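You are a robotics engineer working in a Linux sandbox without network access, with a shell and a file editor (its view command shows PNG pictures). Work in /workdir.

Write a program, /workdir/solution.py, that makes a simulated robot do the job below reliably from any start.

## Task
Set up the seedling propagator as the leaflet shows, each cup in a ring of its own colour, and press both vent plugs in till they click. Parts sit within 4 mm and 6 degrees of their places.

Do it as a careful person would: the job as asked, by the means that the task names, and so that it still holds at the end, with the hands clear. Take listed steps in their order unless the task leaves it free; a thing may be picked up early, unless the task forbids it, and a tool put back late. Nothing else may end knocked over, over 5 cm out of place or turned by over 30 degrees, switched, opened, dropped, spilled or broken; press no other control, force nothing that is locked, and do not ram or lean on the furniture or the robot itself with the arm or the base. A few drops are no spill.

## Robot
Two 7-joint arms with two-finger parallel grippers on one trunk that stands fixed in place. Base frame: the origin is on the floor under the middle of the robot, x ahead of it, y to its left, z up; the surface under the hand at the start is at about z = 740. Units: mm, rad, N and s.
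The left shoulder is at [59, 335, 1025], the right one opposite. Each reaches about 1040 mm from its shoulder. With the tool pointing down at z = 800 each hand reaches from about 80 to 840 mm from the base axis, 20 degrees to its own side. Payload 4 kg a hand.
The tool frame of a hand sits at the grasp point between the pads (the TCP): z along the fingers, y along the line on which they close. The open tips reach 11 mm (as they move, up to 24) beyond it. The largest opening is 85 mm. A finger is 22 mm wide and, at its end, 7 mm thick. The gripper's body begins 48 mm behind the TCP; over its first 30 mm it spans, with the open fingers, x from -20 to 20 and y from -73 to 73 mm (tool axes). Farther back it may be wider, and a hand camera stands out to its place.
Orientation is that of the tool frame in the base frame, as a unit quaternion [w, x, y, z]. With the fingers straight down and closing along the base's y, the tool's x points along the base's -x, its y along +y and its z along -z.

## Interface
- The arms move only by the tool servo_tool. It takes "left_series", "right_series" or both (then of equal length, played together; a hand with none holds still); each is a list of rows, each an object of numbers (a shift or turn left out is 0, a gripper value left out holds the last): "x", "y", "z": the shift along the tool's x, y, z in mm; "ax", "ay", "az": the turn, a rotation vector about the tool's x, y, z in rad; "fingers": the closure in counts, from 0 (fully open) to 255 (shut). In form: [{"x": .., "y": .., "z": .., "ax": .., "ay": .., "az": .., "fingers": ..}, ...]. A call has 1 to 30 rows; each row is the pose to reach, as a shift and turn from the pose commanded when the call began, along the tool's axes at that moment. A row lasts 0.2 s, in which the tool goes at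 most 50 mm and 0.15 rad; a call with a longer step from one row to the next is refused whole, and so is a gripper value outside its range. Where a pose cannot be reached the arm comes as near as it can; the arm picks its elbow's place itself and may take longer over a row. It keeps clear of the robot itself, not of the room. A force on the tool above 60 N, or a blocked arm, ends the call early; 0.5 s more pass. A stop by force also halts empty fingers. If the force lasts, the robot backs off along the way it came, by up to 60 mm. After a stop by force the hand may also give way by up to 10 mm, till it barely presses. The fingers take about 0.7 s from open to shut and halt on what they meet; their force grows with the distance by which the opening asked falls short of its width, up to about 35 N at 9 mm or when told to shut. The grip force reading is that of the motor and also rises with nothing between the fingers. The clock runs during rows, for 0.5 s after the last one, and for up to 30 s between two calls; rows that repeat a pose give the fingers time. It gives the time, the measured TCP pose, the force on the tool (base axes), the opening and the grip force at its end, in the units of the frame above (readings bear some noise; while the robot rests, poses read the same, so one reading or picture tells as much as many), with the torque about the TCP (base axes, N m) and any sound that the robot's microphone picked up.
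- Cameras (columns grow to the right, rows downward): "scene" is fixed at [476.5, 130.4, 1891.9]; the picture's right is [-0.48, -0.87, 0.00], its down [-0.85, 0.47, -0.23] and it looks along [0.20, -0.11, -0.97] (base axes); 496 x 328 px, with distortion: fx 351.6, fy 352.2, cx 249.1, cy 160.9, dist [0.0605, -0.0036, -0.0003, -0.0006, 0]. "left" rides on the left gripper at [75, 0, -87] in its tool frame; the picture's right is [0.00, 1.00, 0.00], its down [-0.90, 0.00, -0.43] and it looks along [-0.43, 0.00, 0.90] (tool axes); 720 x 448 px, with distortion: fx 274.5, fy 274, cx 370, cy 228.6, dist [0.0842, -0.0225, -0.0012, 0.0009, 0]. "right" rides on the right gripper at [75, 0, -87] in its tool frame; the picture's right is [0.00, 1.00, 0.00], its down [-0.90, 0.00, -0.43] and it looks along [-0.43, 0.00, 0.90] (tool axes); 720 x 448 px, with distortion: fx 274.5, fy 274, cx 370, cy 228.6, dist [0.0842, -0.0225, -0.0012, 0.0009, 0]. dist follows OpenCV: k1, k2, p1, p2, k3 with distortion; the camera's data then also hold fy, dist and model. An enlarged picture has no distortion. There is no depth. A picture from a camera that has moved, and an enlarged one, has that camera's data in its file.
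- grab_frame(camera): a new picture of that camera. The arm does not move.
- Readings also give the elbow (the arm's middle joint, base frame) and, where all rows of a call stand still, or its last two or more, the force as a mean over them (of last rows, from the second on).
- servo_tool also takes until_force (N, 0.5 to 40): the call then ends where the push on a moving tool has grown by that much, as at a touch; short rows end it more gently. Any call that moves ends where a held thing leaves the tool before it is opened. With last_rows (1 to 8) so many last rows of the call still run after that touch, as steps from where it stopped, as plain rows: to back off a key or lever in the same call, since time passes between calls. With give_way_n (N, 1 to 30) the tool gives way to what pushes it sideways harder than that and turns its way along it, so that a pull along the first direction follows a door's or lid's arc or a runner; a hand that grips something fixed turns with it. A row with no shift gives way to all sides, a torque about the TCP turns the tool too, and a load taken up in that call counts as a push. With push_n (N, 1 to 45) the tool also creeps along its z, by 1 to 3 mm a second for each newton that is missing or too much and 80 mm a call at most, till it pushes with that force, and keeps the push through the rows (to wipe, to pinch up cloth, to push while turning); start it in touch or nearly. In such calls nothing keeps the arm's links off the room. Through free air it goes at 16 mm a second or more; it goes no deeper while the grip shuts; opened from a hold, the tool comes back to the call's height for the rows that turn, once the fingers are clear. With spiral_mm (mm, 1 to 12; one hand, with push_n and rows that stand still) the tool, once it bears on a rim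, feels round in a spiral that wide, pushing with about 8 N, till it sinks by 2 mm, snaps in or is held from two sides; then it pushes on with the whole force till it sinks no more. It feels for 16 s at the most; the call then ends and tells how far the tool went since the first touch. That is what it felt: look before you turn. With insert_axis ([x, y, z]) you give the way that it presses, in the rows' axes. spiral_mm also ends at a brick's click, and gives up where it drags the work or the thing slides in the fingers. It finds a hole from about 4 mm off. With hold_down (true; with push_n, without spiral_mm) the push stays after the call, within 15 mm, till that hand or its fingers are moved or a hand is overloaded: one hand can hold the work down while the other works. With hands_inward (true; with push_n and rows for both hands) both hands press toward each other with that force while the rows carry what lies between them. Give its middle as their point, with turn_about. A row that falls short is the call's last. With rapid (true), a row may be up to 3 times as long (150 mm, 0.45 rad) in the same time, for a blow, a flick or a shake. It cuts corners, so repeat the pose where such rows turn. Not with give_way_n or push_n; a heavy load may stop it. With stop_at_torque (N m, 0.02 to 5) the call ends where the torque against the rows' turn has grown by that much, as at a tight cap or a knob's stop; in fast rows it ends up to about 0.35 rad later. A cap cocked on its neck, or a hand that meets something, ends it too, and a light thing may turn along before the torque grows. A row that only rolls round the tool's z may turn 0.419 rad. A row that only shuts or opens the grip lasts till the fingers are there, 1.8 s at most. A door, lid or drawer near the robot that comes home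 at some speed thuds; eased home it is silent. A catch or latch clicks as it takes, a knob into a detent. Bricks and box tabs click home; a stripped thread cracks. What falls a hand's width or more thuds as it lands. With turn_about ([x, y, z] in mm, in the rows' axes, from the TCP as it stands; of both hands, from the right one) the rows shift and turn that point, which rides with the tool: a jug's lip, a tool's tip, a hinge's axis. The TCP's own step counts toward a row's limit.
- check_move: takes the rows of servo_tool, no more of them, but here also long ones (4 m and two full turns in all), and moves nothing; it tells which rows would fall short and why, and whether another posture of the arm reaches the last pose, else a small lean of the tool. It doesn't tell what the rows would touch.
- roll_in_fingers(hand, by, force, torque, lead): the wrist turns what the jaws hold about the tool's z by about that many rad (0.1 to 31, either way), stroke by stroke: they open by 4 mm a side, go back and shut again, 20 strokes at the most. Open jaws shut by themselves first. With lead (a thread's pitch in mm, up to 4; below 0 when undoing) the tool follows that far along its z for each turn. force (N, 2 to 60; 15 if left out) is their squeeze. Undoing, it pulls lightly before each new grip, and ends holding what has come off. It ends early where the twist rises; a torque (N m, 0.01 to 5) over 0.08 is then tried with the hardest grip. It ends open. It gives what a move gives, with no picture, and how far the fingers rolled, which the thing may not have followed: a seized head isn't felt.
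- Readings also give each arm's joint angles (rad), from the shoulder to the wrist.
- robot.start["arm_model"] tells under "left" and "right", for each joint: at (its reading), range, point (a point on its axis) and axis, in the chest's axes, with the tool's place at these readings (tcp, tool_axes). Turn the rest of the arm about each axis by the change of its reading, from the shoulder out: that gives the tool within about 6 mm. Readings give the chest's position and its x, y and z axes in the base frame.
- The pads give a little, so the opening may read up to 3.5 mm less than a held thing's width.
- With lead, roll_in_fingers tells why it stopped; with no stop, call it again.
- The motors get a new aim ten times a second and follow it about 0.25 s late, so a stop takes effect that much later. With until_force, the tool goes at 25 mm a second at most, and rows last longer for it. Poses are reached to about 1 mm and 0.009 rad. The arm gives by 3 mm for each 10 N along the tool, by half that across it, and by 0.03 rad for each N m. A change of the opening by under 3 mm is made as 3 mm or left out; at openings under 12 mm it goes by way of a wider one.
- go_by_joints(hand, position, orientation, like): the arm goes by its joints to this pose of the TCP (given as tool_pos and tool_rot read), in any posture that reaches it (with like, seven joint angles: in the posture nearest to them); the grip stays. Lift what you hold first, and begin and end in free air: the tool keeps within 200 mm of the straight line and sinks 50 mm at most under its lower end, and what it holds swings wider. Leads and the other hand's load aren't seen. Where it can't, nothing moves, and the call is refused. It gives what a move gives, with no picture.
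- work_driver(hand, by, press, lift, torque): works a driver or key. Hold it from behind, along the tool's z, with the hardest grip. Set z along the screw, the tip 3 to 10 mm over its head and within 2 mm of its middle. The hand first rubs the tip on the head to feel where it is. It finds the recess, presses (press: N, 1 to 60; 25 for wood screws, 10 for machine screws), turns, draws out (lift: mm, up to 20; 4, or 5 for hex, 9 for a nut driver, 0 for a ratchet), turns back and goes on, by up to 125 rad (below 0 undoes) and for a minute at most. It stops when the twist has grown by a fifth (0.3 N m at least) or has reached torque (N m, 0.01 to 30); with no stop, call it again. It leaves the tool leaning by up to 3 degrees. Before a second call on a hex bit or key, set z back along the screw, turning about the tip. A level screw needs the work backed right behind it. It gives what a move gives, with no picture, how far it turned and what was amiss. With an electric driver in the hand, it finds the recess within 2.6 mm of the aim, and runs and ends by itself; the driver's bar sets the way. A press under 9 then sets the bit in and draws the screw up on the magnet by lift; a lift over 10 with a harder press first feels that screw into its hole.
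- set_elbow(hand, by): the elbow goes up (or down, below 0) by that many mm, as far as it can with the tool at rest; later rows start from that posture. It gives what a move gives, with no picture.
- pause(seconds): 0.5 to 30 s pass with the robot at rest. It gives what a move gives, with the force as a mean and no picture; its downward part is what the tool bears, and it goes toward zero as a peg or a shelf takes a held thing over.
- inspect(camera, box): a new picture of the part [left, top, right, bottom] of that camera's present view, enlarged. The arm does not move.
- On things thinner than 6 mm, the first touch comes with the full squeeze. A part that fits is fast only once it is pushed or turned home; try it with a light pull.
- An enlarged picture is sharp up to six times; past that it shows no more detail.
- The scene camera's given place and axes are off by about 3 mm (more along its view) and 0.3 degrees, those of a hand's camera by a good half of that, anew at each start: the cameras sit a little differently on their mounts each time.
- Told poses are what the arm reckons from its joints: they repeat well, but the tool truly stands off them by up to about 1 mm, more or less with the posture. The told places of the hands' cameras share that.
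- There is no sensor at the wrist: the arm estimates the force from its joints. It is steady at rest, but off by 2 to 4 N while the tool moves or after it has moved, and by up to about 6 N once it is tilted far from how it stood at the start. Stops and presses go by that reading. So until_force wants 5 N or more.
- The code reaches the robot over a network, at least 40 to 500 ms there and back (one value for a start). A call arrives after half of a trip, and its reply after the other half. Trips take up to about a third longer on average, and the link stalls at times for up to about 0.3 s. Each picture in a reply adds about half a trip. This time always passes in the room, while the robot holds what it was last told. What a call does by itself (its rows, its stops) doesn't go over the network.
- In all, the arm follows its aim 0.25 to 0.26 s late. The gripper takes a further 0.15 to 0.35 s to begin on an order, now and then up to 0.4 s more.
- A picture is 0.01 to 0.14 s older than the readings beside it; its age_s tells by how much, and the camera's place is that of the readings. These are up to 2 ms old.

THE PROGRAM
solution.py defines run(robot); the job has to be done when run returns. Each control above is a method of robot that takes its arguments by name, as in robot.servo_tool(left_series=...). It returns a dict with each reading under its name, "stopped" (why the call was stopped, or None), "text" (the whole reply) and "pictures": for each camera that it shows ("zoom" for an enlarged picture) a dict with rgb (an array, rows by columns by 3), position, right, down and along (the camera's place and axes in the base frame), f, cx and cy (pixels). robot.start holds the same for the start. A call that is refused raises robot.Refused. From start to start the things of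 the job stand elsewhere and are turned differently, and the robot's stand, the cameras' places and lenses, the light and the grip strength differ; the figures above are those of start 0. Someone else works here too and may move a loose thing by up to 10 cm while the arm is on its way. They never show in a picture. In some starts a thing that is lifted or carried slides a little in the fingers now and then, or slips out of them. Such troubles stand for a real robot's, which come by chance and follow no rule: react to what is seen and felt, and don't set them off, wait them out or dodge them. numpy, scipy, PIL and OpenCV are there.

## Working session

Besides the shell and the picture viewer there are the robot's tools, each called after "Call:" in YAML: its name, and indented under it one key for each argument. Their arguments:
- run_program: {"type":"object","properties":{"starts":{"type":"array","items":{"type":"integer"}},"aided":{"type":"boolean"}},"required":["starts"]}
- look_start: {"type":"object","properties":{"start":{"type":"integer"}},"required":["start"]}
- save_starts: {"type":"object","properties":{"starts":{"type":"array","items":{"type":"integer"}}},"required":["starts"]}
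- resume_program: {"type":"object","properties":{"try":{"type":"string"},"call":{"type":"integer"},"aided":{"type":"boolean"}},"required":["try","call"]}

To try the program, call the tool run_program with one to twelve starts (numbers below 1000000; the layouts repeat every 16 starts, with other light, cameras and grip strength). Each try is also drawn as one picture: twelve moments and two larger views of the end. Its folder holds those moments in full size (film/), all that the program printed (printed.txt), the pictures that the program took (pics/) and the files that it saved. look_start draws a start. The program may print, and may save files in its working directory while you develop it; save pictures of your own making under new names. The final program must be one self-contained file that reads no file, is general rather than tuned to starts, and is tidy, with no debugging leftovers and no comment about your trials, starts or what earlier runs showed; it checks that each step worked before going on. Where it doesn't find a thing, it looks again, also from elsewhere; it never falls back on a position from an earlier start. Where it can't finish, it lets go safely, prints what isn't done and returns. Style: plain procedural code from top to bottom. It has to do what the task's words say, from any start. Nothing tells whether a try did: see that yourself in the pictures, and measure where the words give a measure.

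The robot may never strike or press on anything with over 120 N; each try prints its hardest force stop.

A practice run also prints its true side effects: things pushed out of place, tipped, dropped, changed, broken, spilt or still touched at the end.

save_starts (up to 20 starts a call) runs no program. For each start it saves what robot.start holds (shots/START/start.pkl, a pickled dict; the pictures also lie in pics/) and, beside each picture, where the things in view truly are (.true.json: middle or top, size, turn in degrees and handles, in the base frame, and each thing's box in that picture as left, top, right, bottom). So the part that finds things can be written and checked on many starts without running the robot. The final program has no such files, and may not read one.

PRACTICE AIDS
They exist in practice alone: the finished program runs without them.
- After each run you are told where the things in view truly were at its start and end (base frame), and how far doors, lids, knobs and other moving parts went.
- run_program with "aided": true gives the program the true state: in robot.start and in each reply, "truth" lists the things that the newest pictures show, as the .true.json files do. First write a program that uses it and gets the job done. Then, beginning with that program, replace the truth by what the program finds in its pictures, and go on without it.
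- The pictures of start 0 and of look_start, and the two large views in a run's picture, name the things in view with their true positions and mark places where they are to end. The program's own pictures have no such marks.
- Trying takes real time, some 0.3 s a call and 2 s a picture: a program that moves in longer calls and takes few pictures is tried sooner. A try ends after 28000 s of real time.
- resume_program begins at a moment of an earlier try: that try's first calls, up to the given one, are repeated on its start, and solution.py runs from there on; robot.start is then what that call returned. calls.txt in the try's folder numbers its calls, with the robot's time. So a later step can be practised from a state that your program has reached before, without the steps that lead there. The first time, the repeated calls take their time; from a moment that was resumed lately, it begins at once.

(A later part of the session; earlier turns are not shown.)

```bash
cd /workdir; cat build.sh; cat src/a_head.py src/b_vision.py
```

```text
#!/bin/bash
# usage: build.sh final|dev|survey
cd /workdir; cat src/[a-f]_*.py > final.py
case $1 in
 final) cp final.py solution.py;;
 dev) (cat final.py src/z_dev.py; echo "SURVEY_ONLY = False") > solution.py;;
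 survey) (cat final.py src/z_dev.py; echo "SURVEY_ONLY = True") > solution.py;;
esac
python3 -m py_compile solution.py && wc -l final.py; python3 -m pyflakes final.py 2>/dev/null
"""Sets up the seedling propagator: legs, deck, cups, dome and vent plugs, in the leaflet's order.

A pose of a thing is [x, y, yaw in degrees, height of its underside above the table].
That of a fallen part lies under the spot where it is gripped, with the yaw toward its top.
A station of a hand is [x, y, z, az, tilt]: its TCP, the heading of its camera side and its lean from the vertical.
"""
from contextlib import suppress
from functools import lru_cache
from itertools import islice, product

import cv2
import numpy as np
from scipy.spatial.transform import Rotation

TABLE = 740.0
SIDE = {'left': 1, 'right': -1}
WRIST = 309.5
REACH = 718.0
PLAIN_POSTURE = [0.0, 0.3, 0.0, 1.8, 0.0, 0.4, 0.0]

SOCKETS = [(-99, 62.5), (99, 62.5), (-99, -62.5), (99, -62.5)]
RINGS = [(0, 42), (-66, 42), (66, 42), (0, -42), (-66, -42), (66, -42)]
VENTS = [(-75, 0), (75, 0)]

# The leaflet's steps: for each part its carrier, its places on that, and its height above the base's underside.
STEPS = {'leg': ('base', SOCKETS, 4), 'deck': ('base', [(0, 0)], 38), 'cup': ('deck', RINGS, 9),
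         'dome': ('base', [(0, 0)], 18), 'plug': ('dome', VENTS, 125)}
# The heights at which a loose part may be inside the base: that of its place; a cup may also stand on the deck.
LEVELS = {**{part: (level,) for part, (_, _, level) in STEPS.items()}, 'cup': (9, 42)}
ROUND = ('leg', 'cup', 'plug')
BIG = ('deck', 'dome')
FALLEN = {'fallen leg': 'leg', 'fallen cup': 'cup'}

# Things as upright blocks: middle (u, v), half sizes, rounding, top. The table's block is the wall at its right end.
SHAPES = {
    'table': [(705, 0, 100, 2000, 0, 2000)],
    'leaflet': [(0, v + 100, 210, 100, 0, 1.7 * (v + 20)) for v in range(0, 141, 20)],
    'base': [(0, 0, 130, 95, 0, 4), *[(u, v, 0, 0, 13, 11) for u, v in SOCKETS],
             *[(0, side * (95 - half), 130, half, 0, top) for side in (-1, 1) for half, top in ((1.5, 30), (5, 18))],
             *[(side * (130 - half), 0, half, 95, 0, top) for side in (-1, 1) for half, top in ((1.5, 30), (5, 18))]],
    'deck': [(0, 0, 110, 75, 0, 4), (0, 0, 25, 3, 0, 32)],
    'dome': [(0, 0, 125, 90, 0, 105), (0, 0, 30, 6, 0, 131)],
    'leg': [(0, 0, 0, 0, 11, 33), (0, 0, 0, 0, 3, 45)],
    'cup': [(0, 0, 0, 0, 22.5, 50), (0, 0, 0, 0, 18, 85)],
    'plug': [(0, 0, 0, 0, 13, 19)],
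    'fallen leg': [(0, 0, 24, 11, 0, 28)],
    'fallen cup': [(0, 0, 44, 22.5, 0, 52)],
}

S = {}


class Mishap(Exception):
    """A step didn't work."""


# ---------------------------------------------------------------- geometry

def unit(az):
    return np.array([np.cos(np.radians(az)), np.sin(np.radians(az)), 0.0])


def up(h):
    return np.array([0.0, 0.0, h])


def wrap(angle, period=360.0):
    return (angle + period / 2) % period - period / 2


def apart(a, b):
    return float(np.hypot(a[0] - b[0], a[1] - b[1]))


def place(pose, uv=(0, 0), h=0.0):
    """The points at uv in a thing's own axes, h above its underside."""
    return np.r_[pose[:2], TABLE + pose[3] + h] + np.asarray(uv, float) @ [unit(pose[2]), unit(pose[2] + 90)]


def within(pose, points, half_u, half_v):
    """Whether all the points lie in a rectangle round a pose."""
    uv = (points[..., :2] - pose[:2]) @ np.c_[unit(pose[2]), unit(pose[2] + 90)][:2]
    return bool((np.abs(uv) <= (half_u, half_v)).all())


def circle(radius, n, centre=(0, 0)):
    a = np.linspace(0, 2 * np.pi, n, endpoint=False)
    return np.c_[np.cos(a), np.sin(a)] * radius + centre


def patch(us, vs):
    return np.array([(u, v) for u in us for v in vs], float)


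def frame(half_u, half_v, gap=8.0, corner=0.0):
    """Points along a rectangle's sides."""
    us = np.linspace(corner - half_u, half_u - corner, int(2 * half_u / gap) + 1)
    vs = np.linspace(corner - half_v, half_v - corner, int(2 * half_v / gap) + 1)
    return np.vstack([patch(us, (-half_v, half_v)), patch((-half_u, half_u), vs)])


@lru_cache(maxsize=None)
def underside(kind):
    _, _, half_u, half_v, radius, _ = SHAPES[kind][0]
    return circle(radius, 8) if radius else patch(np.linspace(-half_u, half_u, 11), np.linspace(-half_v, half_v, 9))


def height(kind):
    return SHAPES[kind][-1][5]


def axes(station):
    (ca, ct), (sa, st) = np.cos(np.radians(station[3:])), np.sin(np.radians(station[3:]))
    return np.array([[ca * ct, sa, ca * st], [sa * ct, -ca, sa * st], [st, 0, -ct]])


def holding(pose, az, tilt, middle):
    """The station at which a point of the tool frame is at a pose."""
    station = np.array([0.0, 0.0, 0.0, az, tilt])
    station[:3] = place(pose) - axes(station) @ middle
    return station


def shifted(station, rise=0.0, back=0.0):
    return station + np.r_[up(rise) - back * unit(station[3]), 0, 0]


def wrist(station):
    return station[:3] - WRIST * axes(station)[:, 2]


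def arm(hand, station):
    """The line from the shoulder to the wrist."""
    return wrist(station) - (59, 335 * SIDE[hand], 1025)


def tip(width):
    """How far the fingertips reach beyond the TCP at an opening."""
    return np.sqrt(57.5 ** 2 - (width / 2 - 5.7) ** 2) - 33.0


def finger_points(width):
    """The outline of the finger on the tool's +y side."""
    sections = ((0, 11, 7), (9, 11, 9), (18, 11, 13), (28, 13, 18), (38, 14, 24), (50, 19, 32), (62, 20, 32))
    return np.array([(x, width / 2 + y, tip(width) - back) for back, half, thick in sections
                     for x in (-half, 0, half) for y in np.linspace(0, thick, 2 if thick < 15 else 3)])


@lru_cache(maxsize=None)
def tool_points(width):
    """The outline of fingers, gripper body, wrist and camera in the tool frame."""
    finger = finger_points(width)
    body = [(x, y, z) for z in (-55, -68) for x in (-20, 20) for y in np.linspace(-1, 1, 11) * max(width / 2 + 31, 58)]
    neck = [(x * (40 if z > -130 else 48), y * (64 if z > -90 else 48), z)
            for z in range(-78, -311, -16) for x, y in circle(1, 20)]
    camera = [(x, y, z) for x in (55, 75, 100) for y in (-22, 0, 22) for z in (-80, -125)]
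    return np.vstack([finger, finger * [1, -1, 1], body, neck, camera])


def gaps(points, solid):
    """How far points stay from each of the blocks."""
    c, s = np.cos(np.radians(solid[:, 2])), np.sin(np.radians(solid[:, 2]))
    dx, dy = points[:, :1] - solid[:, 0], points[:, 1:2] - solid[:, 1]
    du = np.maximum(np.abs(dx * c + dy * s) - solid[:, 3], 0)
    dv = np.maximum(np.abs(dy * c - dx * s) - solid[:, 4], 0)
    side = np.maximum(np.sqrt(du * du + dv * dv) - solid[:, 5], 0)
    return np.sqrt((side ** 2 + np.maximum(points[:, 2:] - solid[:, 6], 0) ** 2).min(0))

# ---------------------------------------------------------------- seeing

RED, GREEN, BLUE = np.eye(3)
ANY = np.zeros(3)


def round_edge(radius, top, low, rises, centre=(0, 0)):
    """A circular edge; a radius below 0 is a hole. The colour `rises` grows on leaving the material."""
    out = circle(1, int(np.clip(3 * abs(radius), 12, 48)))
    return [(*(centre + abs(radius) * n), *(np.sign(radius) * n), top, low, *rises) for n in out]


def straight_edges(half_u, half_v, top, low, rises, gap, corner):
    return [(u, v, np.trunc(u / half_u), np.trunc(v / half_v), top, low, *rises)
            for u, v in frame(half_u, half_v, gap, corner)]


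def vent_edges(centre):
    return round_edge(13.5, 110.5, 105, RED, centre) + round_edge(-8.2, 109.5, 105, RED, centre)


# Edges for exact fits: place, outward normal, height of the wall's top and foot, colour step.
EDGES = {kind: np.array(rows, float) for kind, rows in {
    'base': straight_edges(130, 95, 29.5, 0.5, RED, 4, 10),
    'deck': [row for uv in RINGS for row in round_edge(27.7, 6, 4.5, -RED, uv) + round_edge(-23, 6, 4.5, -RED, uv)],
    'dome': vent_edges(VENTS[0]) + vent_edges(VENTS[1]) + straight_edges(30, 6, 130, 105, RED, 2, 3),
    'vent': vent_edges((0, 0)),
    'plug': round_edge(7, 19, 19, -BLUE) + round_edge(13, 16.5, 5, BLUE),
    'cup': round_edge(-20.3, 47.5, 44, -RED) + round_edge(22.5, 47.5, 33, ANY),
    'leg': round_edge(11, 5.5, 0.5, 4 * (GREEN - BLUE)) + round_edge(7.4, 33, 6, ANY) + 3 * round_edge(2.3, 45, 45, -GREEN),
    'socket': round_edge(-10.9, 11, 5, 2 * GREEN) + round_edge(12.9, 11, 6, 4 * RED),
}.items()}


def flanks(profile, share, margin=0.0):
    """Points on both sides of a lying part's axis, from its radius at places along it."""
    return np.array([(u, side * (share * radius + margin)) for u, radius in profile for side in (-1, 1)])


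CUP_PROFILE = [(-37, 15), (-31, 16), (-25, 17), (-19, 18), (-13, 19.5), (-4, 22.5), (2, 22.5)]
LEG_PROFILE = [(-22, 11), (-20, 11), (-12, 7.4), (-5, 7.4), (1, 7.4), (6, 7.4), (15, 2.5), (18, 2.5)]

# Patterns for searching: colour class, whether it is wanted there, height, places.
PATTERNS = {
    'table': [('lit', True, 0, frame(588, 338, 12)), ('lit', False, 0, frame(612, 362, 12))],
    'base': [('green', True, 27, frame(127, 92)), ('green', False, 15, frame(146, 111))],
    'deck': [('dark', True, 4, np.vstack([frame(105, 72.5, 8, 20), patch((-95, -80, -65, -50, 50, 65, 80, 95), (-8, 8))])),
             ('dark', False, 5, np.vstack([circle(25.3, 16, uv) for uv in RINGS]))],
    'dome': [('green', True, 109, np.vstack([circle(11, 12, uv) for uv in VENTS])),
             ('green', True, 126, patch(range(-25, 26, 5), (-2.5, 0, 2.5))),
             ('green', False, 108, np.vstack([circle(r, 12, uv) for uv in VENTS for r in (3, 21)]))],
    'leaflet': [('paper', True, 8, patch(range(-205, 206, 10), (5,))), ('table', True, 0, patch(range(-205, 206, 10), (-10,))),
                ('green', True, 150, patch([u + du for u in range(-142, 159, 100) for du in (-15, 0, 15)], (88,))),
                ('green', False, 150, patch(range(-100, 101, 100), (88,))), ('green', False, 122, patch(range(-205, 206, 10), (72,)))],
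    'cup': [('plant', True, 45, np.vstack([circle(r, 16) for r in (6, 12, 17)])), ('plant', False, 46, circle(25, 32))],
    'plug': [('orange', True, 18, circle(10.3, 16)), ('orange', False, 19, circle(2.5, 4)), ('orange', False, 12, circle(21, 16))],
    'leg': [('metal', True, 4, circle(8.5, 16)), ('metal', True, 25, circle(3.5, 6)),
            ('ground', True, 2, np.vstack([circle(r, 24) for r in (15, 21)]))],
    'fallen cup': [('pot', True, 20, np.vstack([flanks(CUP_PROFILE, share) for share in (0.3, 0.83)])),
                   ('pot', False, 20, np.vstack([flanks(CUP_PROFILE, 1, 4.5), patch((-47, 13), (-12, -4, 4, 12))])),
                   ('plant', True, 28, patch(range(10, 26, 3), (-2.5, 0, 2.5)))],
    'fallen leg': [('metal', True, 9, np.vstack([flanks(LEG_PROFILE, share) for share in (0.2, 0.75)])),
                   ('ground', True, 8, np.vstack([flanks(LEG_PROFILE, 1, 4), patch((-30,), (-7, 0, 7)), [(27, 0)]]))],
}
CLEAR_MATCH = 0.2
BURNT = 245
CELL = 2.5
GRID_X, GRID_Y = np.arange(400, 1300, CELL), np.arange(-850, 850, CELL)


def ramp(value, zero, one):
    return np.clip((value - zero) / (one - zero), 0, 1)


def pixels(pic, points):
    """Where points of the base frame fall in a picture; those out of its view fall far outside."""
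    ray = (points - pic['position']) @ np.c_[pic['right'], pic['down'], pic['along']]
    depth = np.maximum(ray[..., 2], 1.0)
    x, y = ray[..., 0] / depth, ray[..., 1] / depth
    k1, k2, p1, p2, k3 = pic.get('dist', np.zeros(5))
    r2 = np.minimum(x * x + y * y, 2.5)
    gain = 1 + r2 * (k1 + r2 * (k2 + r2 * k3))
    x, y = x * gain + 2 * p1 * x * y + p2 * (r2 + 2 * x * x), y * gain + p1 * (r2 + 2 * y * y) + 2 * p2 * x * y
    uv = np.stack([pic['cx'] + pic['f'] * x, pic['cy'] + pic.get('fy', pic['f']) * y], -1)
    return np.clip(uv, -2000, 3000).astype(np.float32)


def sample(image, uv):
    return cv2.remap(image, uv, None, cv2.INTER_LINEAR)


def log_colours(rgb):
    """Red and blue against green, and brightness, as logarithms."""
    r, g, b = np.log(cv2.GaussianBlur(rgb.astype(np.float32), (0, 0), 0.8) + 6).transpose(2, 0, 1)
    return np.dstack([r - g, b - g, g])


def table_tint(pics):
    """The commonest pale colour in front of the robot is the table's; it serves as each camera's white balance."""
    points = np.stack(np.meshgrid(np.arange(560, 1000, 4), np.arange(-500, 500, 4), [TABLE]), -1)[:, :, 0]
    seen = np.vstack([sample(log_colours(pic['rgb']), pixels(pic, points)).reshape(-1, 3) for pic in pics])
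    seen = seen[(seen[:, 2] > 0) & (seen[:, 0] + seen[:, 2] < np.log(BURNT + 6)) & (seen[:, 0] > -0.15)]
    seen = seen[seen[:, 2] > np.percentile(seen[:, 2], 35), :2]
    tint = np.median(seen, 0)
    for radius in (0.1, 0.06, 0.04, 0.03, 0.03):
        tint = np.median(seen[np.linalg.norm(seen - tint, axis=1) < radius], 0)
    return tint


def restored(rgb, tint):
    """Where green or red is burnt out, takes it to be at least as strong against the next channel as in the table."""
    r, g, b = rgb.astype(np.float32).transpose(2, 0, 1)
    g = np.where(g > BURNT, np.maximum(g, b * np.exp(-tint[1])), g)
    r = np.where(r > BURNT, np.maximum(r, g * np.exp(tint[0])), r)
    return np.dstack([r, g, b]).astype(np.float32)


def hide(pic, points):
    """Leaves what lies behind a solid with these corners out of account."""
    cv2.fillConvexPoly(pic['free'], cv2.convexHull(pixels(pic, points).round().astype(np.int32)), 0)


def develop(pic, p, R, width, tint):
    """Adds to a hand camera's picture what the fingers leave free, its levelled colours and its colour classes."""
    pic['free'] = np.pad(np.ones(np.subtract(pic['rgb'].shape[:2], 2), np.float32), 1)
    finger = finger_points(width)
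    finger = (finger - [0, width / 2, 0]) * [1, 0.7, 1] + [0, width / 2, 0]
    knuckle = np.vstack([finger[finger[:, 2] < tip(width) - 30], [(x, y, -58) for x in (-20, 20) for y in (8, 60)]])
    body = np.array([(x, y, z) for x in (-20, 20) for y in (-60, 60) for z in (-48, -60)])
    for part in (finger[finger[:, 2] > tip(width) - 40], knuckle, body):
        for mirror in ([1, 1, 1], [1, -1, 1]):
            hide(pic, p + part * mirror @ R.T)
    rgb = restored(pic['rgb'], tint)
    a, b, light = (log_colours(rgb) - np.r_[tint, 0].astype(np.float32)).transpose(2, 0, 1)
    plain = ramp(np.hypot(a, b), 0.07, 0.03)
    level = np.percentile(light[(plain > 0.5) | (light > np.percentile(light, 99))], 65)
    light = light - level
    green = ramp(a, -0.08, -0.25) * ramp(b - 0.6 * a, -0.3, -0.1)
    table = plain * ramp(light, -1.0, -0.7)
    grey = ramp(b, 0.015, 0.06) * ramp(abs(a + 0.04), 0.14, 0.08) * ramp(light, -1.1, -0.8)
    pic.update(
        free=cv2.erode(pic['free'], np.ones((5, 5))), green=green, table=table, ground=np.maximum(table, green),
        paper=np.maximum(grey, rgb[..., 2] > BURNT),
        levelled=cv2.GaussianBlur(rgb, (0, 0), 0.7) / np.exp(level + np.r_[tint[0], 0, tint[1]]).astype(np.float32),
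        lit=table * ramp(light, -0.48, -0.29),
        metal=grey * ramp(light, 0.2, 0.08),
        dark=ramp(light, -0.45, -0.8) * ramp(np.hypot(a, b - 0.05), 0.35, 0.2),
        pot=np.maximum(np.maximum(grey, ramp(a, 0.08, 0.2)), ramp(b, -0.45, -0.7) * ramp(a, -0.1, 0.0)),
        plant=ramp(0.6 * np.minimum(a, 0) - b, 0.1, 0.26) * ramp(a, 0.11, 0.05),
        orange=np.maximum(ramp(a, 0.12, 0.3), (rgb[..., 0] > BURNT) * ramp(b, -0.1, -0.2)) * ramp(-b - 0.25 * a, 0.0, 0.06))
    return pic


def plan_view(pics, colour, h, xs, ys):
    """A colour class as seen from above on the level at a height: its weighted sum over the pictures, and the weight."""
    points = np.stack(np.meshgrid(xs, ys, [TABLE + h], indexing='ij'), -1)[:, :, 0]
    total, weight = np.zeros((2, len(xs), len(ys)), np.float32)
    for pic in pics:
        uv, ray = pixels(pic, points), points - pic['position']
        steep = ray[..., 2] ** 2 / (ray ** 2).sum(-1)
        w = sample(pic['free'], uv) * steep * (steep > 0.2)
        total += w * sample(pic[colour], uv)
        weight += w
    return total / np.maximum(weight, 1e-3) * (weight > 0), (weight > 0).astype(np.float32)


def find(pics, kind, level=0.0, near=None, span=30.0, yaws=(0,), most=1):
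    """The best matches of a thing's pattern as (score, pose), anywhere or within a span of a place."""
    size = max(np.linalg.norm(layer[3], axis=1).max() for layer in PATTERNS[kind])
    xs, ys = GRID_X, GRID_Y
    if near is not None:
        xs, ys = (c + CELL * np.arange(-int((span + size) / CELL) - 2, int((span + size) / CELL) + 3) for c in near[:2])
    views = [plan_view(pics, colour, level + h, xs, ys) for colour, _, h, _ in PATTERNS[kind]]
    best, best_yaw = np.zeros((2, len(xs), len(ys)), np.float32)
    for yaw in yaws:
        score = np.ones_like(best)
        for (_, wanted, _, places), (share, seen) in zip(PATTERNS[kind], views):
            cells = np.round(places @ np.array([unit(yaw)[:2], unit(yaw + 90)[:2]]) / CELL).astype(int)
            half = np.abs(cells).max()
            kernel = np.zeros((2 * half + 1,) * 2, np.float32)
            np.add.at(kernel, tuple((cells + half).T), 1 / len(cells))
            hits, visible = (cv2.filter2D(m, -1, kernel, borderType=cv2.BORDER_CONSTANT) for m in (share, seen))
            score *= np.clip((hits if wanted else visible - hits) / np.maximum(visible, 0.6), 0, 1)
        best_yaw[score > best] = yaw
        best = np.maximum(best, score)
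    if near is not None:
        best *= np.hypot(xs[:, None] - near[0], ys - near[1]) <= span
    matches = []
    for _ in range(most):
        i, j = np.unravel_index(best.argmax(), best.shape)
        matches.append((float(best[i, j]), np.array([xs[i], ys[j], best_yaw[i, j], level])))
        best *= np.hypot(xs[:, None] - xs[i], ys - ys[j]) > 1.3 * size
    return matches


def edge_match(pic, kind, poses, blur):
    """For each pose, how clearly the picture shows the thing's edges there (0 to 1)."""
    edges = EDGES[kind]
    turn = np.exp(1j * np.radians(poses[:, 2:3]))
    at = poses[:, :1] + 1j * poses[:, 1:2] + turn * (edges[:, 0] + 1j * edges[:, 1])
    out = turn * (edges[:, 2] + 1j * edges[:, 3])
    eye = pic['position']
    wall_seen = ((eye[0] + 1j * eye[1] - at) * out.conj()).real > 0
    z = TABLE + poses[:, 3:] + np.where(wall_seen, edges[:, 5], edges[:, 4])
    gap = max(1.3 * (eye[2] - z.mean()) / pic['f'], blur)
    inner, outer = (pixels(pic, np.dstack([q.real, q.imag, z])) for q in (at - gap * out, at + gap * out))
    step = sample(pic['levelled'], outer) - sample(pic['levelled'], inner)
    step = np.where(edges[:, 6:].any(1), np.maximum((step * edges[:, 6:]).sum(-1), 0), np.abs(step).mean(-1))
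    visible = sample(pic['free'], inner) * sample(pic['free'], outer)
    return (step / (step + 0.15) * visible).sum(1) / max(visible.sum(1).max(), 0.25 * len(edges))


def fit(pic, kind, pose, span=4.0):
    """Refines a pose by the thing's edges; gives the match and the pose. Big things get some play in height, too."""
    size = np.abs(EDGES[kind][:, :2]).max()
    turns = np.degrees(1 / size) if size > 50 else 0.0
    best = pose
    for step, n in ((span / 6, 6), (0.6, 2), (0.4, 1), (0.4, 1), (0.2, 1), (0.2, 1), (0.1, 1), (0.1, 1)):
        k = np.arange(-n, n + 1) * step
        tries = best + np.stack(np.meshgrid(k, k, k[::1 + (n > 2)] * turns if turns else [0.0],
                                            k * 2 if turns and n < 6 else [0.0]), -1).reshape(-1, 4)
        match = edge_match(pic, kind, tries, 0.7 * step) * (1 - 0.001 * (tries[:, 3] - pose[3]) ** 2)
        best = tries[match.argmax()]
    return float(match.max()), best


def best_fit(pic, kind, poses, span):
    return max((fit(pic, kind, pose, span) for pose in poses), key=lambda result: result[0])


def share(pics, colour, points):
    """How much of a colour class the pictures show at the points; NaN if these are mostly hidden."""
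    uvs = [pixels(pic, points[None]) for pic in pics]
    seen = sum(sample(pic['free'], uv).sum() for pic, uv in zip(pics, uvs))
    shown = sum((sample(pic[colour], uv) * sample(pic['free'], uv)).sum() for pic, uv in zip(pics, uvs))
    return shown / seen if seen > 0.6 * len(points) else np.nan


def shows(pics, kind, pose):
    """False if the pictures clearly show no such thing at a pose."""
    colour, _, h, places = PATTERNS[kind][0]
    return not share(pics, colour, place(pose, places, h)) < 0.15


def colour_at(pics, pose, radius, h, centre=(0, 0)):
    """The colour of a cup's rim or of a ring; None if it is hidden."""
    uvs = [pixels(pic, place(pose, circle(radius, 24, centre), h)[None]) for pic in pics]
    seen = np.vstack([sample(pic['levelled'], uv)[sample(pic['free'], uv) > 0.5] for pic, uv in zip(pics, uvs)])
    if len(seen) < 4:
        return None
    r, g, b = np.log(seen + 0.03).T
    return 'yellow' if np.median(b - g) < -0.26 else 'red' if np.median(r - g) > 0.04 else 'white'


def own_colour(pics, kind, pose):
    return colour_at(pics, pose, 21.7, 46.5) if kind == 'cup' else None
```

```bash
cd /workdir; cat src/c_world.py src/d_motion.py
```

```text
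# ---------------------------------------------------------------- what stands where

def things(*kinds):
    return [thing for thing in S['things'] if thing['kind'] in kinds]


def the(kind):
    return things(kind)[0]


def fitted(kind):
    return [thing for thing in things(kind) if thing['slot'] is not None]


def open_slots(kind):
    taken = [thing['slot'] for thing in fitted(kind)]
    return [slot for slot in range(len(STEPS[kind][1])) if slot not in taken]


def slot_pose(kind, slot):
    _, places, level = STEPS[kind]
    base = the('base')['pose']
    return np.r_[place(base, places[slot])[:2], base[2], level]


def slot_colour(kind, slot):
    return S['rings'][slot] if kind == 'cup' else None


def set_base(pose):
    """Notes where the base is, and with it all that has been fitted."""
    base = the('base')
    base['pose'] = np.r_[pose[:2], base['pose'][2] + wrap(pose[2] - base['pose'][2], 180), 0]
    for thing in S['things']:
        if thing['slot'] is not None:
            thing['pose'] = slot_pose(thing['kind'], thing['slot'])


def on_table(points):
    return within(the('table')['pose'], points, 595, 345)


def blocks_of(some):
    """Things as blocks: x, y, yaw, half sizes, rounding and top of each."""
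    rows = [(*place(thing['pose'], (u, v))[:2], thing['pose'][2], *size, TABLE + thing['pose'][3] + top)
            for thing in some for u, v, *size, top in SHAPES[thing['kind']]]
    return np.array(rows, float).reshape(-1, 7)


def blocks(but=None):
    """All that a hand has to keep off."""
    return blocks_of(thing for thing in S['things'] if thing is not but)


def sightings(pics, part, near=None, span=None, but=None):
    """Parts of a kind, upright or fallen, that the pictures show where nothing else is known to be; the clearest first."""
    base, matches = the('base')['pose'], []
    levels = (0, *LEVELS[part]) if near is None or within(base, near, 150, 115) else (0,)
    for kind, level in product([part] + [kind for kind in FALLEN if FALLEN[kind] == part], levels):
        yaws = (0,) if kind in ROUND else range(-180, 0, 3) if kind in BIG else range(0, 360, 6 if but else 15)
        where = (base, 150) if level and near is None else (near, span)
        matches += [(score, kind, pose) for score, pose in find(pics, kind, level, *where, yaws, most=12)
                    if score > 0.3 and within(base, pose, 130, 95) == (level > 0)]
    found = []
    for score, kind, pose in sorted(matches, key=lambda match: -match[0]):
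        core = place(pose, 0.6 * underside(kind), 0.6 * height(kind))
        if on_table(pose) and gaps(core, np.vstack([blocks(but), blocks_of(found)])).min() > 0:
            found.append(dict(kind=kind, pose=pose, colour=own_colour(pics, kind, pose), slot=None, score=score))
    return found


def missing(pics, thing):
    """Whether a fitted part ought to be in plain view, and isn't there."""
    covers = [cover['kind'] for cover in things(*BIG) if cover['pose'][3] > 0]
    exposed = 'plug' if 'dome' in covers else 'cup' if 'deck' in covers else 'leg'
    return thing['kind'] == exposed and thing['slot'] is not None and not shows(pics, exposed, thing['pose'])


def list_loose(pics, parts):
    """Lists as many parts as are still needed; sightings that a close look didn't bear out come last."""
    for part in parts:
        if open_slots(part):
            seen = sorted(sightings(pics, part), key=lambda thing: thing['score'] < 0.7 and any(
                apart(thing['pose'], spot) < 35 for spot in S['empty']))
            S['things'] += seen[:len(open_slots(part))]


def take_stock(pics):
    """Lists anew all that isn't fitted yet."""
    for kind in ('table', 'leaflet', 'base'):
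        yaws = range(-180, 0, 3) if kind == 'base' else range(-130, -49, 2)
        poses = [pose for score, pose in find(pics, kind, yaws=yaws, most=10)
                 if score > 0.3 and (kind == 'table' or on_table(place(pose, (0, 150 if kind == 'leaflet' else 0))))]
        if not things(kind):
            if not poses:
                raise Mishap('the %s was not found' % kind)
            S['things'].append(dict(kind=kind, pose=poses[0], slot=None))
        elif poses and kind == 'base':
            set_base(poses[0])
        elif poses:
            the(kind)['pose'] = poses[0]
    S['things'] = things('table', 'leaflet', 'base') + [thing for part in STEPS for thing in fitted(part)]
    list_loose(pics, BIG)
    S['things'] = [thing for thing in S['things'] if not missing(pics, thing)]
    for pic, dome in product(pics, things('dome')):
        if dome['pose'][3] == 0:
            # Its clear walls look much like metal.
            hide(pic, np.vstack([place(dome['pose'], frame(127, 92), h) for h in (0, 105)]))
    list_loose(pics, ROUND)


def stray_in(pic, near):
    """The kind of a part that the picture clearly shows where none is known to be."""
    for part in STEPS:
        for seen in sightings([pic], part, near, 200) if open_slots(part) else ():
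            if seen['score'] > 0.7 and all(apart(seen['pose'], thing['pose']) > 20 for thing in things(part)):
                return part
    return None


def locate(pic, kind, pose, span):
    """The exact pose of a thing that stands within a span of where it was; None if the picture doesn't show it."""
    yaws = (0,) if kind in ROUND else pose[2] + np.arange(-30, 31, 3)
    rough = find([pic], kind, pose[3], pose, span, yaws)[0][1]
    match, exact = best_fit(pic, kind, (pose, rough), 6.0)
    return np.r_[exact[:3], pose[3]] if match > CLEAR_MATCH else None


def lens_scale(pics):
    """By how much a camera's focal length is off: with the right one, its pictures agree on where the round parts are."""
    scales = np.arange(0.97, 1.03, 0.001)
    discord = 50 * abs(scales - 1)
    for thing in things(*ROUND):
        places = []
        for pic in pics:
            match, pose = fit(pic, thing['kind'], thing['pose'], 9.0)
            ray = place(pose, h=EDGES[thing['kind']][:, 4].mean()) - pic['position']
            rays = ray + np.outer(scales - 1, pic['along']) * (ray @ pic['along'])
            if match > 0.3:
                places.append(pic['position'] + rays * ray[2] / rays[:, 2:])
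        if places:
            discord += np.linalg.norm(places - np.mean(places, 0), axis=-1).sum(0)
    return scales[discord.argmin()]


# ---------------------------------------------------------------- moving

def tool(hand):
    """The measured place and axes of a hand."""
    w, x, y, z = S['now'][hand + '_tool_rot']
    return np.array(S['now'][hand + '_tool_pos']), Rotation.from_quat([x, y, z, w]).as_matrix()


def stance(hand):
    """The measured station of a hand."""
    p, R = tool(hand)
    return np.r_[p, np.degrees(np.arctan2([R[0, 1], R[2, 0]], [-R[1, 1], -R[2, 2]]))]


def opening(hand):
    return S['now'][hand + '_gripper_width']


def closure(width):
    return int(round(np.interp(width, [0, 8.8, 18.3, 35.3, 52.3, 68.5, 85], [255, 230, 200, 150, 100, 50, 0])))


def servo(hand, rows, **options):
    """Plays rows; gives why they were stopped, if they were."""
    S['now'] = S['robot'].servo_tool(**{hand + '_series': rows}, **options)
    S['heard'] += str(S['now'].get('heard') or '')
    return S['now']['stopped']


def row(p, R, to_p, to_R):
    """The row that leads from one place and set of axes to another."""
    step = np.r_[R.T @ (to_p - p), Rotation.from_matrix(R.T @ to_R).as_rotvec()]
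    return dict(zip(('x', 'y', 'z', 'ax', 'ay', 'az'), step.tolist()))


def fingers(hand, width):
    servo(hand, [dict(fingers=closure(width))])


def sweep(a, b, step):
    """The stations from a to b. The wrist goes straight, which keeps it within reach."""
    def stations(n):
        line = np.linspace(a, b, n + 1)
        line[:, :2] += (np.linspace(wrist(a), wrist(b), n + 1) - [wrist(station) for station in line])[:, :2]
        return line
    pace = np.linalg.norm(np.diff(stations(8)[:, :3], axis=0), axis=1).max()
    return list(stations(int(max(8 * pace / step, np.linalg.norm(b[3:] - a[3:]) / 7)) + 1)[1:])


def course(start, stations, step):
    """The stations, a step apart at most, of a way through some."""
    path = [start]
    for station in stations:
        path += sweep(path[-1], station, step)
    return path[1:]


def move(hand, *stations, width=None, step=35.0, **options):
    """Takes a hand through the stations. Only a move that feels its way may end short of them."""
    path = course(stance(hand), stations, step) + ([] if options else [stations[-1]])
    grip = {} if width is None else dict(fingers=closure(width))
    p, R = tool(hand)
    for first in range(0, len(path), 25):
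        part = path[first:first + 25]
        stopped = servo(hand, [dict(row(p, R, station[:3], axes(station)), **grip) for station in part], **options)
        p, R = part[-1][:3], axes(part[-1])
        if options and stopped:
            return
        if stopped or np.linalg.norm(tool(hand)[0] - p) > 15:
            raise Mishap('the %s hand did not get through: %s' % (hand, stopped or 'it fell short'))


def settle(hand, station):
    """Takes a hand to a station as exactly as it goes."""
    for _ in range(3):
        miss = stance(hand) - station
        if np.hypot(*miss[:2]) < 0.6 and abs(miss[2]) < 3 and np.abs(miss[3:]).max() < 0.3:
            break
        move(hand, station, step=20)


def feel_down(hand, station, step, force):
    """Lowers a hand to a station, or till it touches; gives how far above the station it is then."""
    move(hand, station, step=step, until_force=force)
    return stance(hand)[2] - station[2]


def clearance(stations, points, solid):
    return min(gaps(station[:3] + points @ axes(station).T, solid).min(initial=99) for station in stations)


def route(hand, a, b, points, solid):
    """A way from a to b for points of the tool frame, high enough to pass over any loose part: its clearance, its stations."""
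    floor = TABLE + 105 - min((points @ axes(end).T)[:, 2].min() for end in (a, b))
    best = (-1.0, [])
    for rise, back in sorted(patch(range(0, 241, 30), (0, 70, 140, 210)), key=sum):
        via = [shifted(end, max(floor + rise - end[2], 0), d) for end, d in ((a, 0), (a, back), (b, back), (b, 0))]
        path = course(via[0], via[1:], 25)
        if all(270 < np.linalg.norm(arm(hand, station)) < REACH + 8 for station in via + path):
            gap = clearance(path[1:], points, solid)
            if gap > best[0] + 1:
                best = (gap, (via if back else via[::3]) + [b])
            if gap > 24:
                break
    return best


def hand_outline(hand):
    """Points of a hand and of its load, in the tool frame."""
    points = tool_points(round(opening(hand)) if S['load'] else 85)[::3]
    return np.vstack([points, S['load']['outline']]) if S['load'] else points


def elbow_room(hand):
    return gaps(np.array([S['now'][hand + '_elbow']]), blocks_of(things('table'))).min(initial=999)


def travel(hand, station):
    """Takes a hand to a station round all that is known; an empty one opens. Near the wall it minds its elbow."""
    load = S['load']
    gap, stations = route(hand, stance(hand), station, hand_outline(hand), blocks(load and load['thing']))
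    if gap < 5:
        raise Mishap('there is no free way for the %s hand' % hand)
    path = course(stance(hand), stations, 32)
    while path:
        count = int(np.clip((elbow_room(hand) - 40) / 30, 3, 24))
        move(hand, *path[:count], width=None if load else 85)
        path = path[count:]
        if elbow_room(hand) < 165:
            S['now'] = S['robot'].set_elbow(hand=hand, by=40)


def parking(hand):
    return np.array([500.0, 390 * SIDE[hand], 1080, 0, 5])


def park(hand):
    unwind(hand)
    if np.linalg.norm(stance(hand) - parking(hand)) > 20:
        travel(hand, parking(hand))


def get_ready(hand):
    """Gets the other hand out of a hand's way."""
    park('left' if hand == 'right' else 'right')
    unwind(hand)


def unfold(hand):
    """Turns a hand's camera to the front, the way round that its last joint allows."""
    model = S['robot'].start['arm_model'][hand]
    way = float(np.sign(model['at'][6] * model['axis'][6][2]))
    servo(hand, [dict(az=0.14 * way), dict(az=0.28 * way)])
    spot = (480.0, 300 * SIDE[hand], 1020)
    move(hand, np.r_[spot, 150 * way, 0], np.r_[spot, 0, 0], parking(hand), width=85)


def unwind(hand):
    """Brings an arm with an empty hand into its plain posture, high above the table, if its joints have wound up."""
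    joints = S['now'][hand + '_joint angles']
    if (np.abs(joints[::2]) < (2.0, 2.0, 1.75, 2.4)).all() and joints[1] > 0 and elbow_room(hand) > 85:
        return
    station = np.array([640.0, 280 * SIDE[hand], 1090, 0, 50])
    with suppress(Mishap):
        travel(hand, station)
    if stance(hand)[2] > TABLE + 240:
        x, y, z, w = Rotation.from_matrix(axes(station)).as_quat().tolist()
        S['now'] = S['robot'].go_by_joints(hand=hand, position=station[:3].tolist(), orientation=[w, x, y, z], like=PLAIN_POSTURE)


def shoot(hand):
    pic = S['robot'].grab_frame(camera=hand)['pictures'][hand]
    scale = S['lens'].get(hand, 1.0)
    return dict(pic, f=pic['f'] * scale, fy=pic.get('fy', pic['f']) * scale), *tool(hand), opening(hand)


def look(hand):
    return develop(*shoot(hand), S['tint'][hand])


def survey():
    """Looks over the whole table with both hands, each time from other places."""
    dx, dy = circle(45, 5)[S['surveys'] % 5] if S['surveys'] else (0, 0)
    S['surveys'] += 1
    pics = {}
    for hand, side in SIDE.items():
        get_ready(hand)
        shots = []
        for x, y, z, tilt in ((510, 350, 1020, 17), (740, 350, 1050, 47), (560, 60, 1020, 30)):
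            travel(hand, np.array([x + dx, y * side - 40 + dy, z, 0, tilt]))
            shots.append(shoot(hand))
        S['tint'][hand] = table_tint([shot[0] for shot in shots])
        pics[hand] = [develop(*shot, S['tint'][hand]) for shot in shots]
    take_stock(pics['left'] + pics['right'])
    S['lens'] = S['lens'] or {hand: lens_scale(pics[hand]) for hand in SIDE}
```

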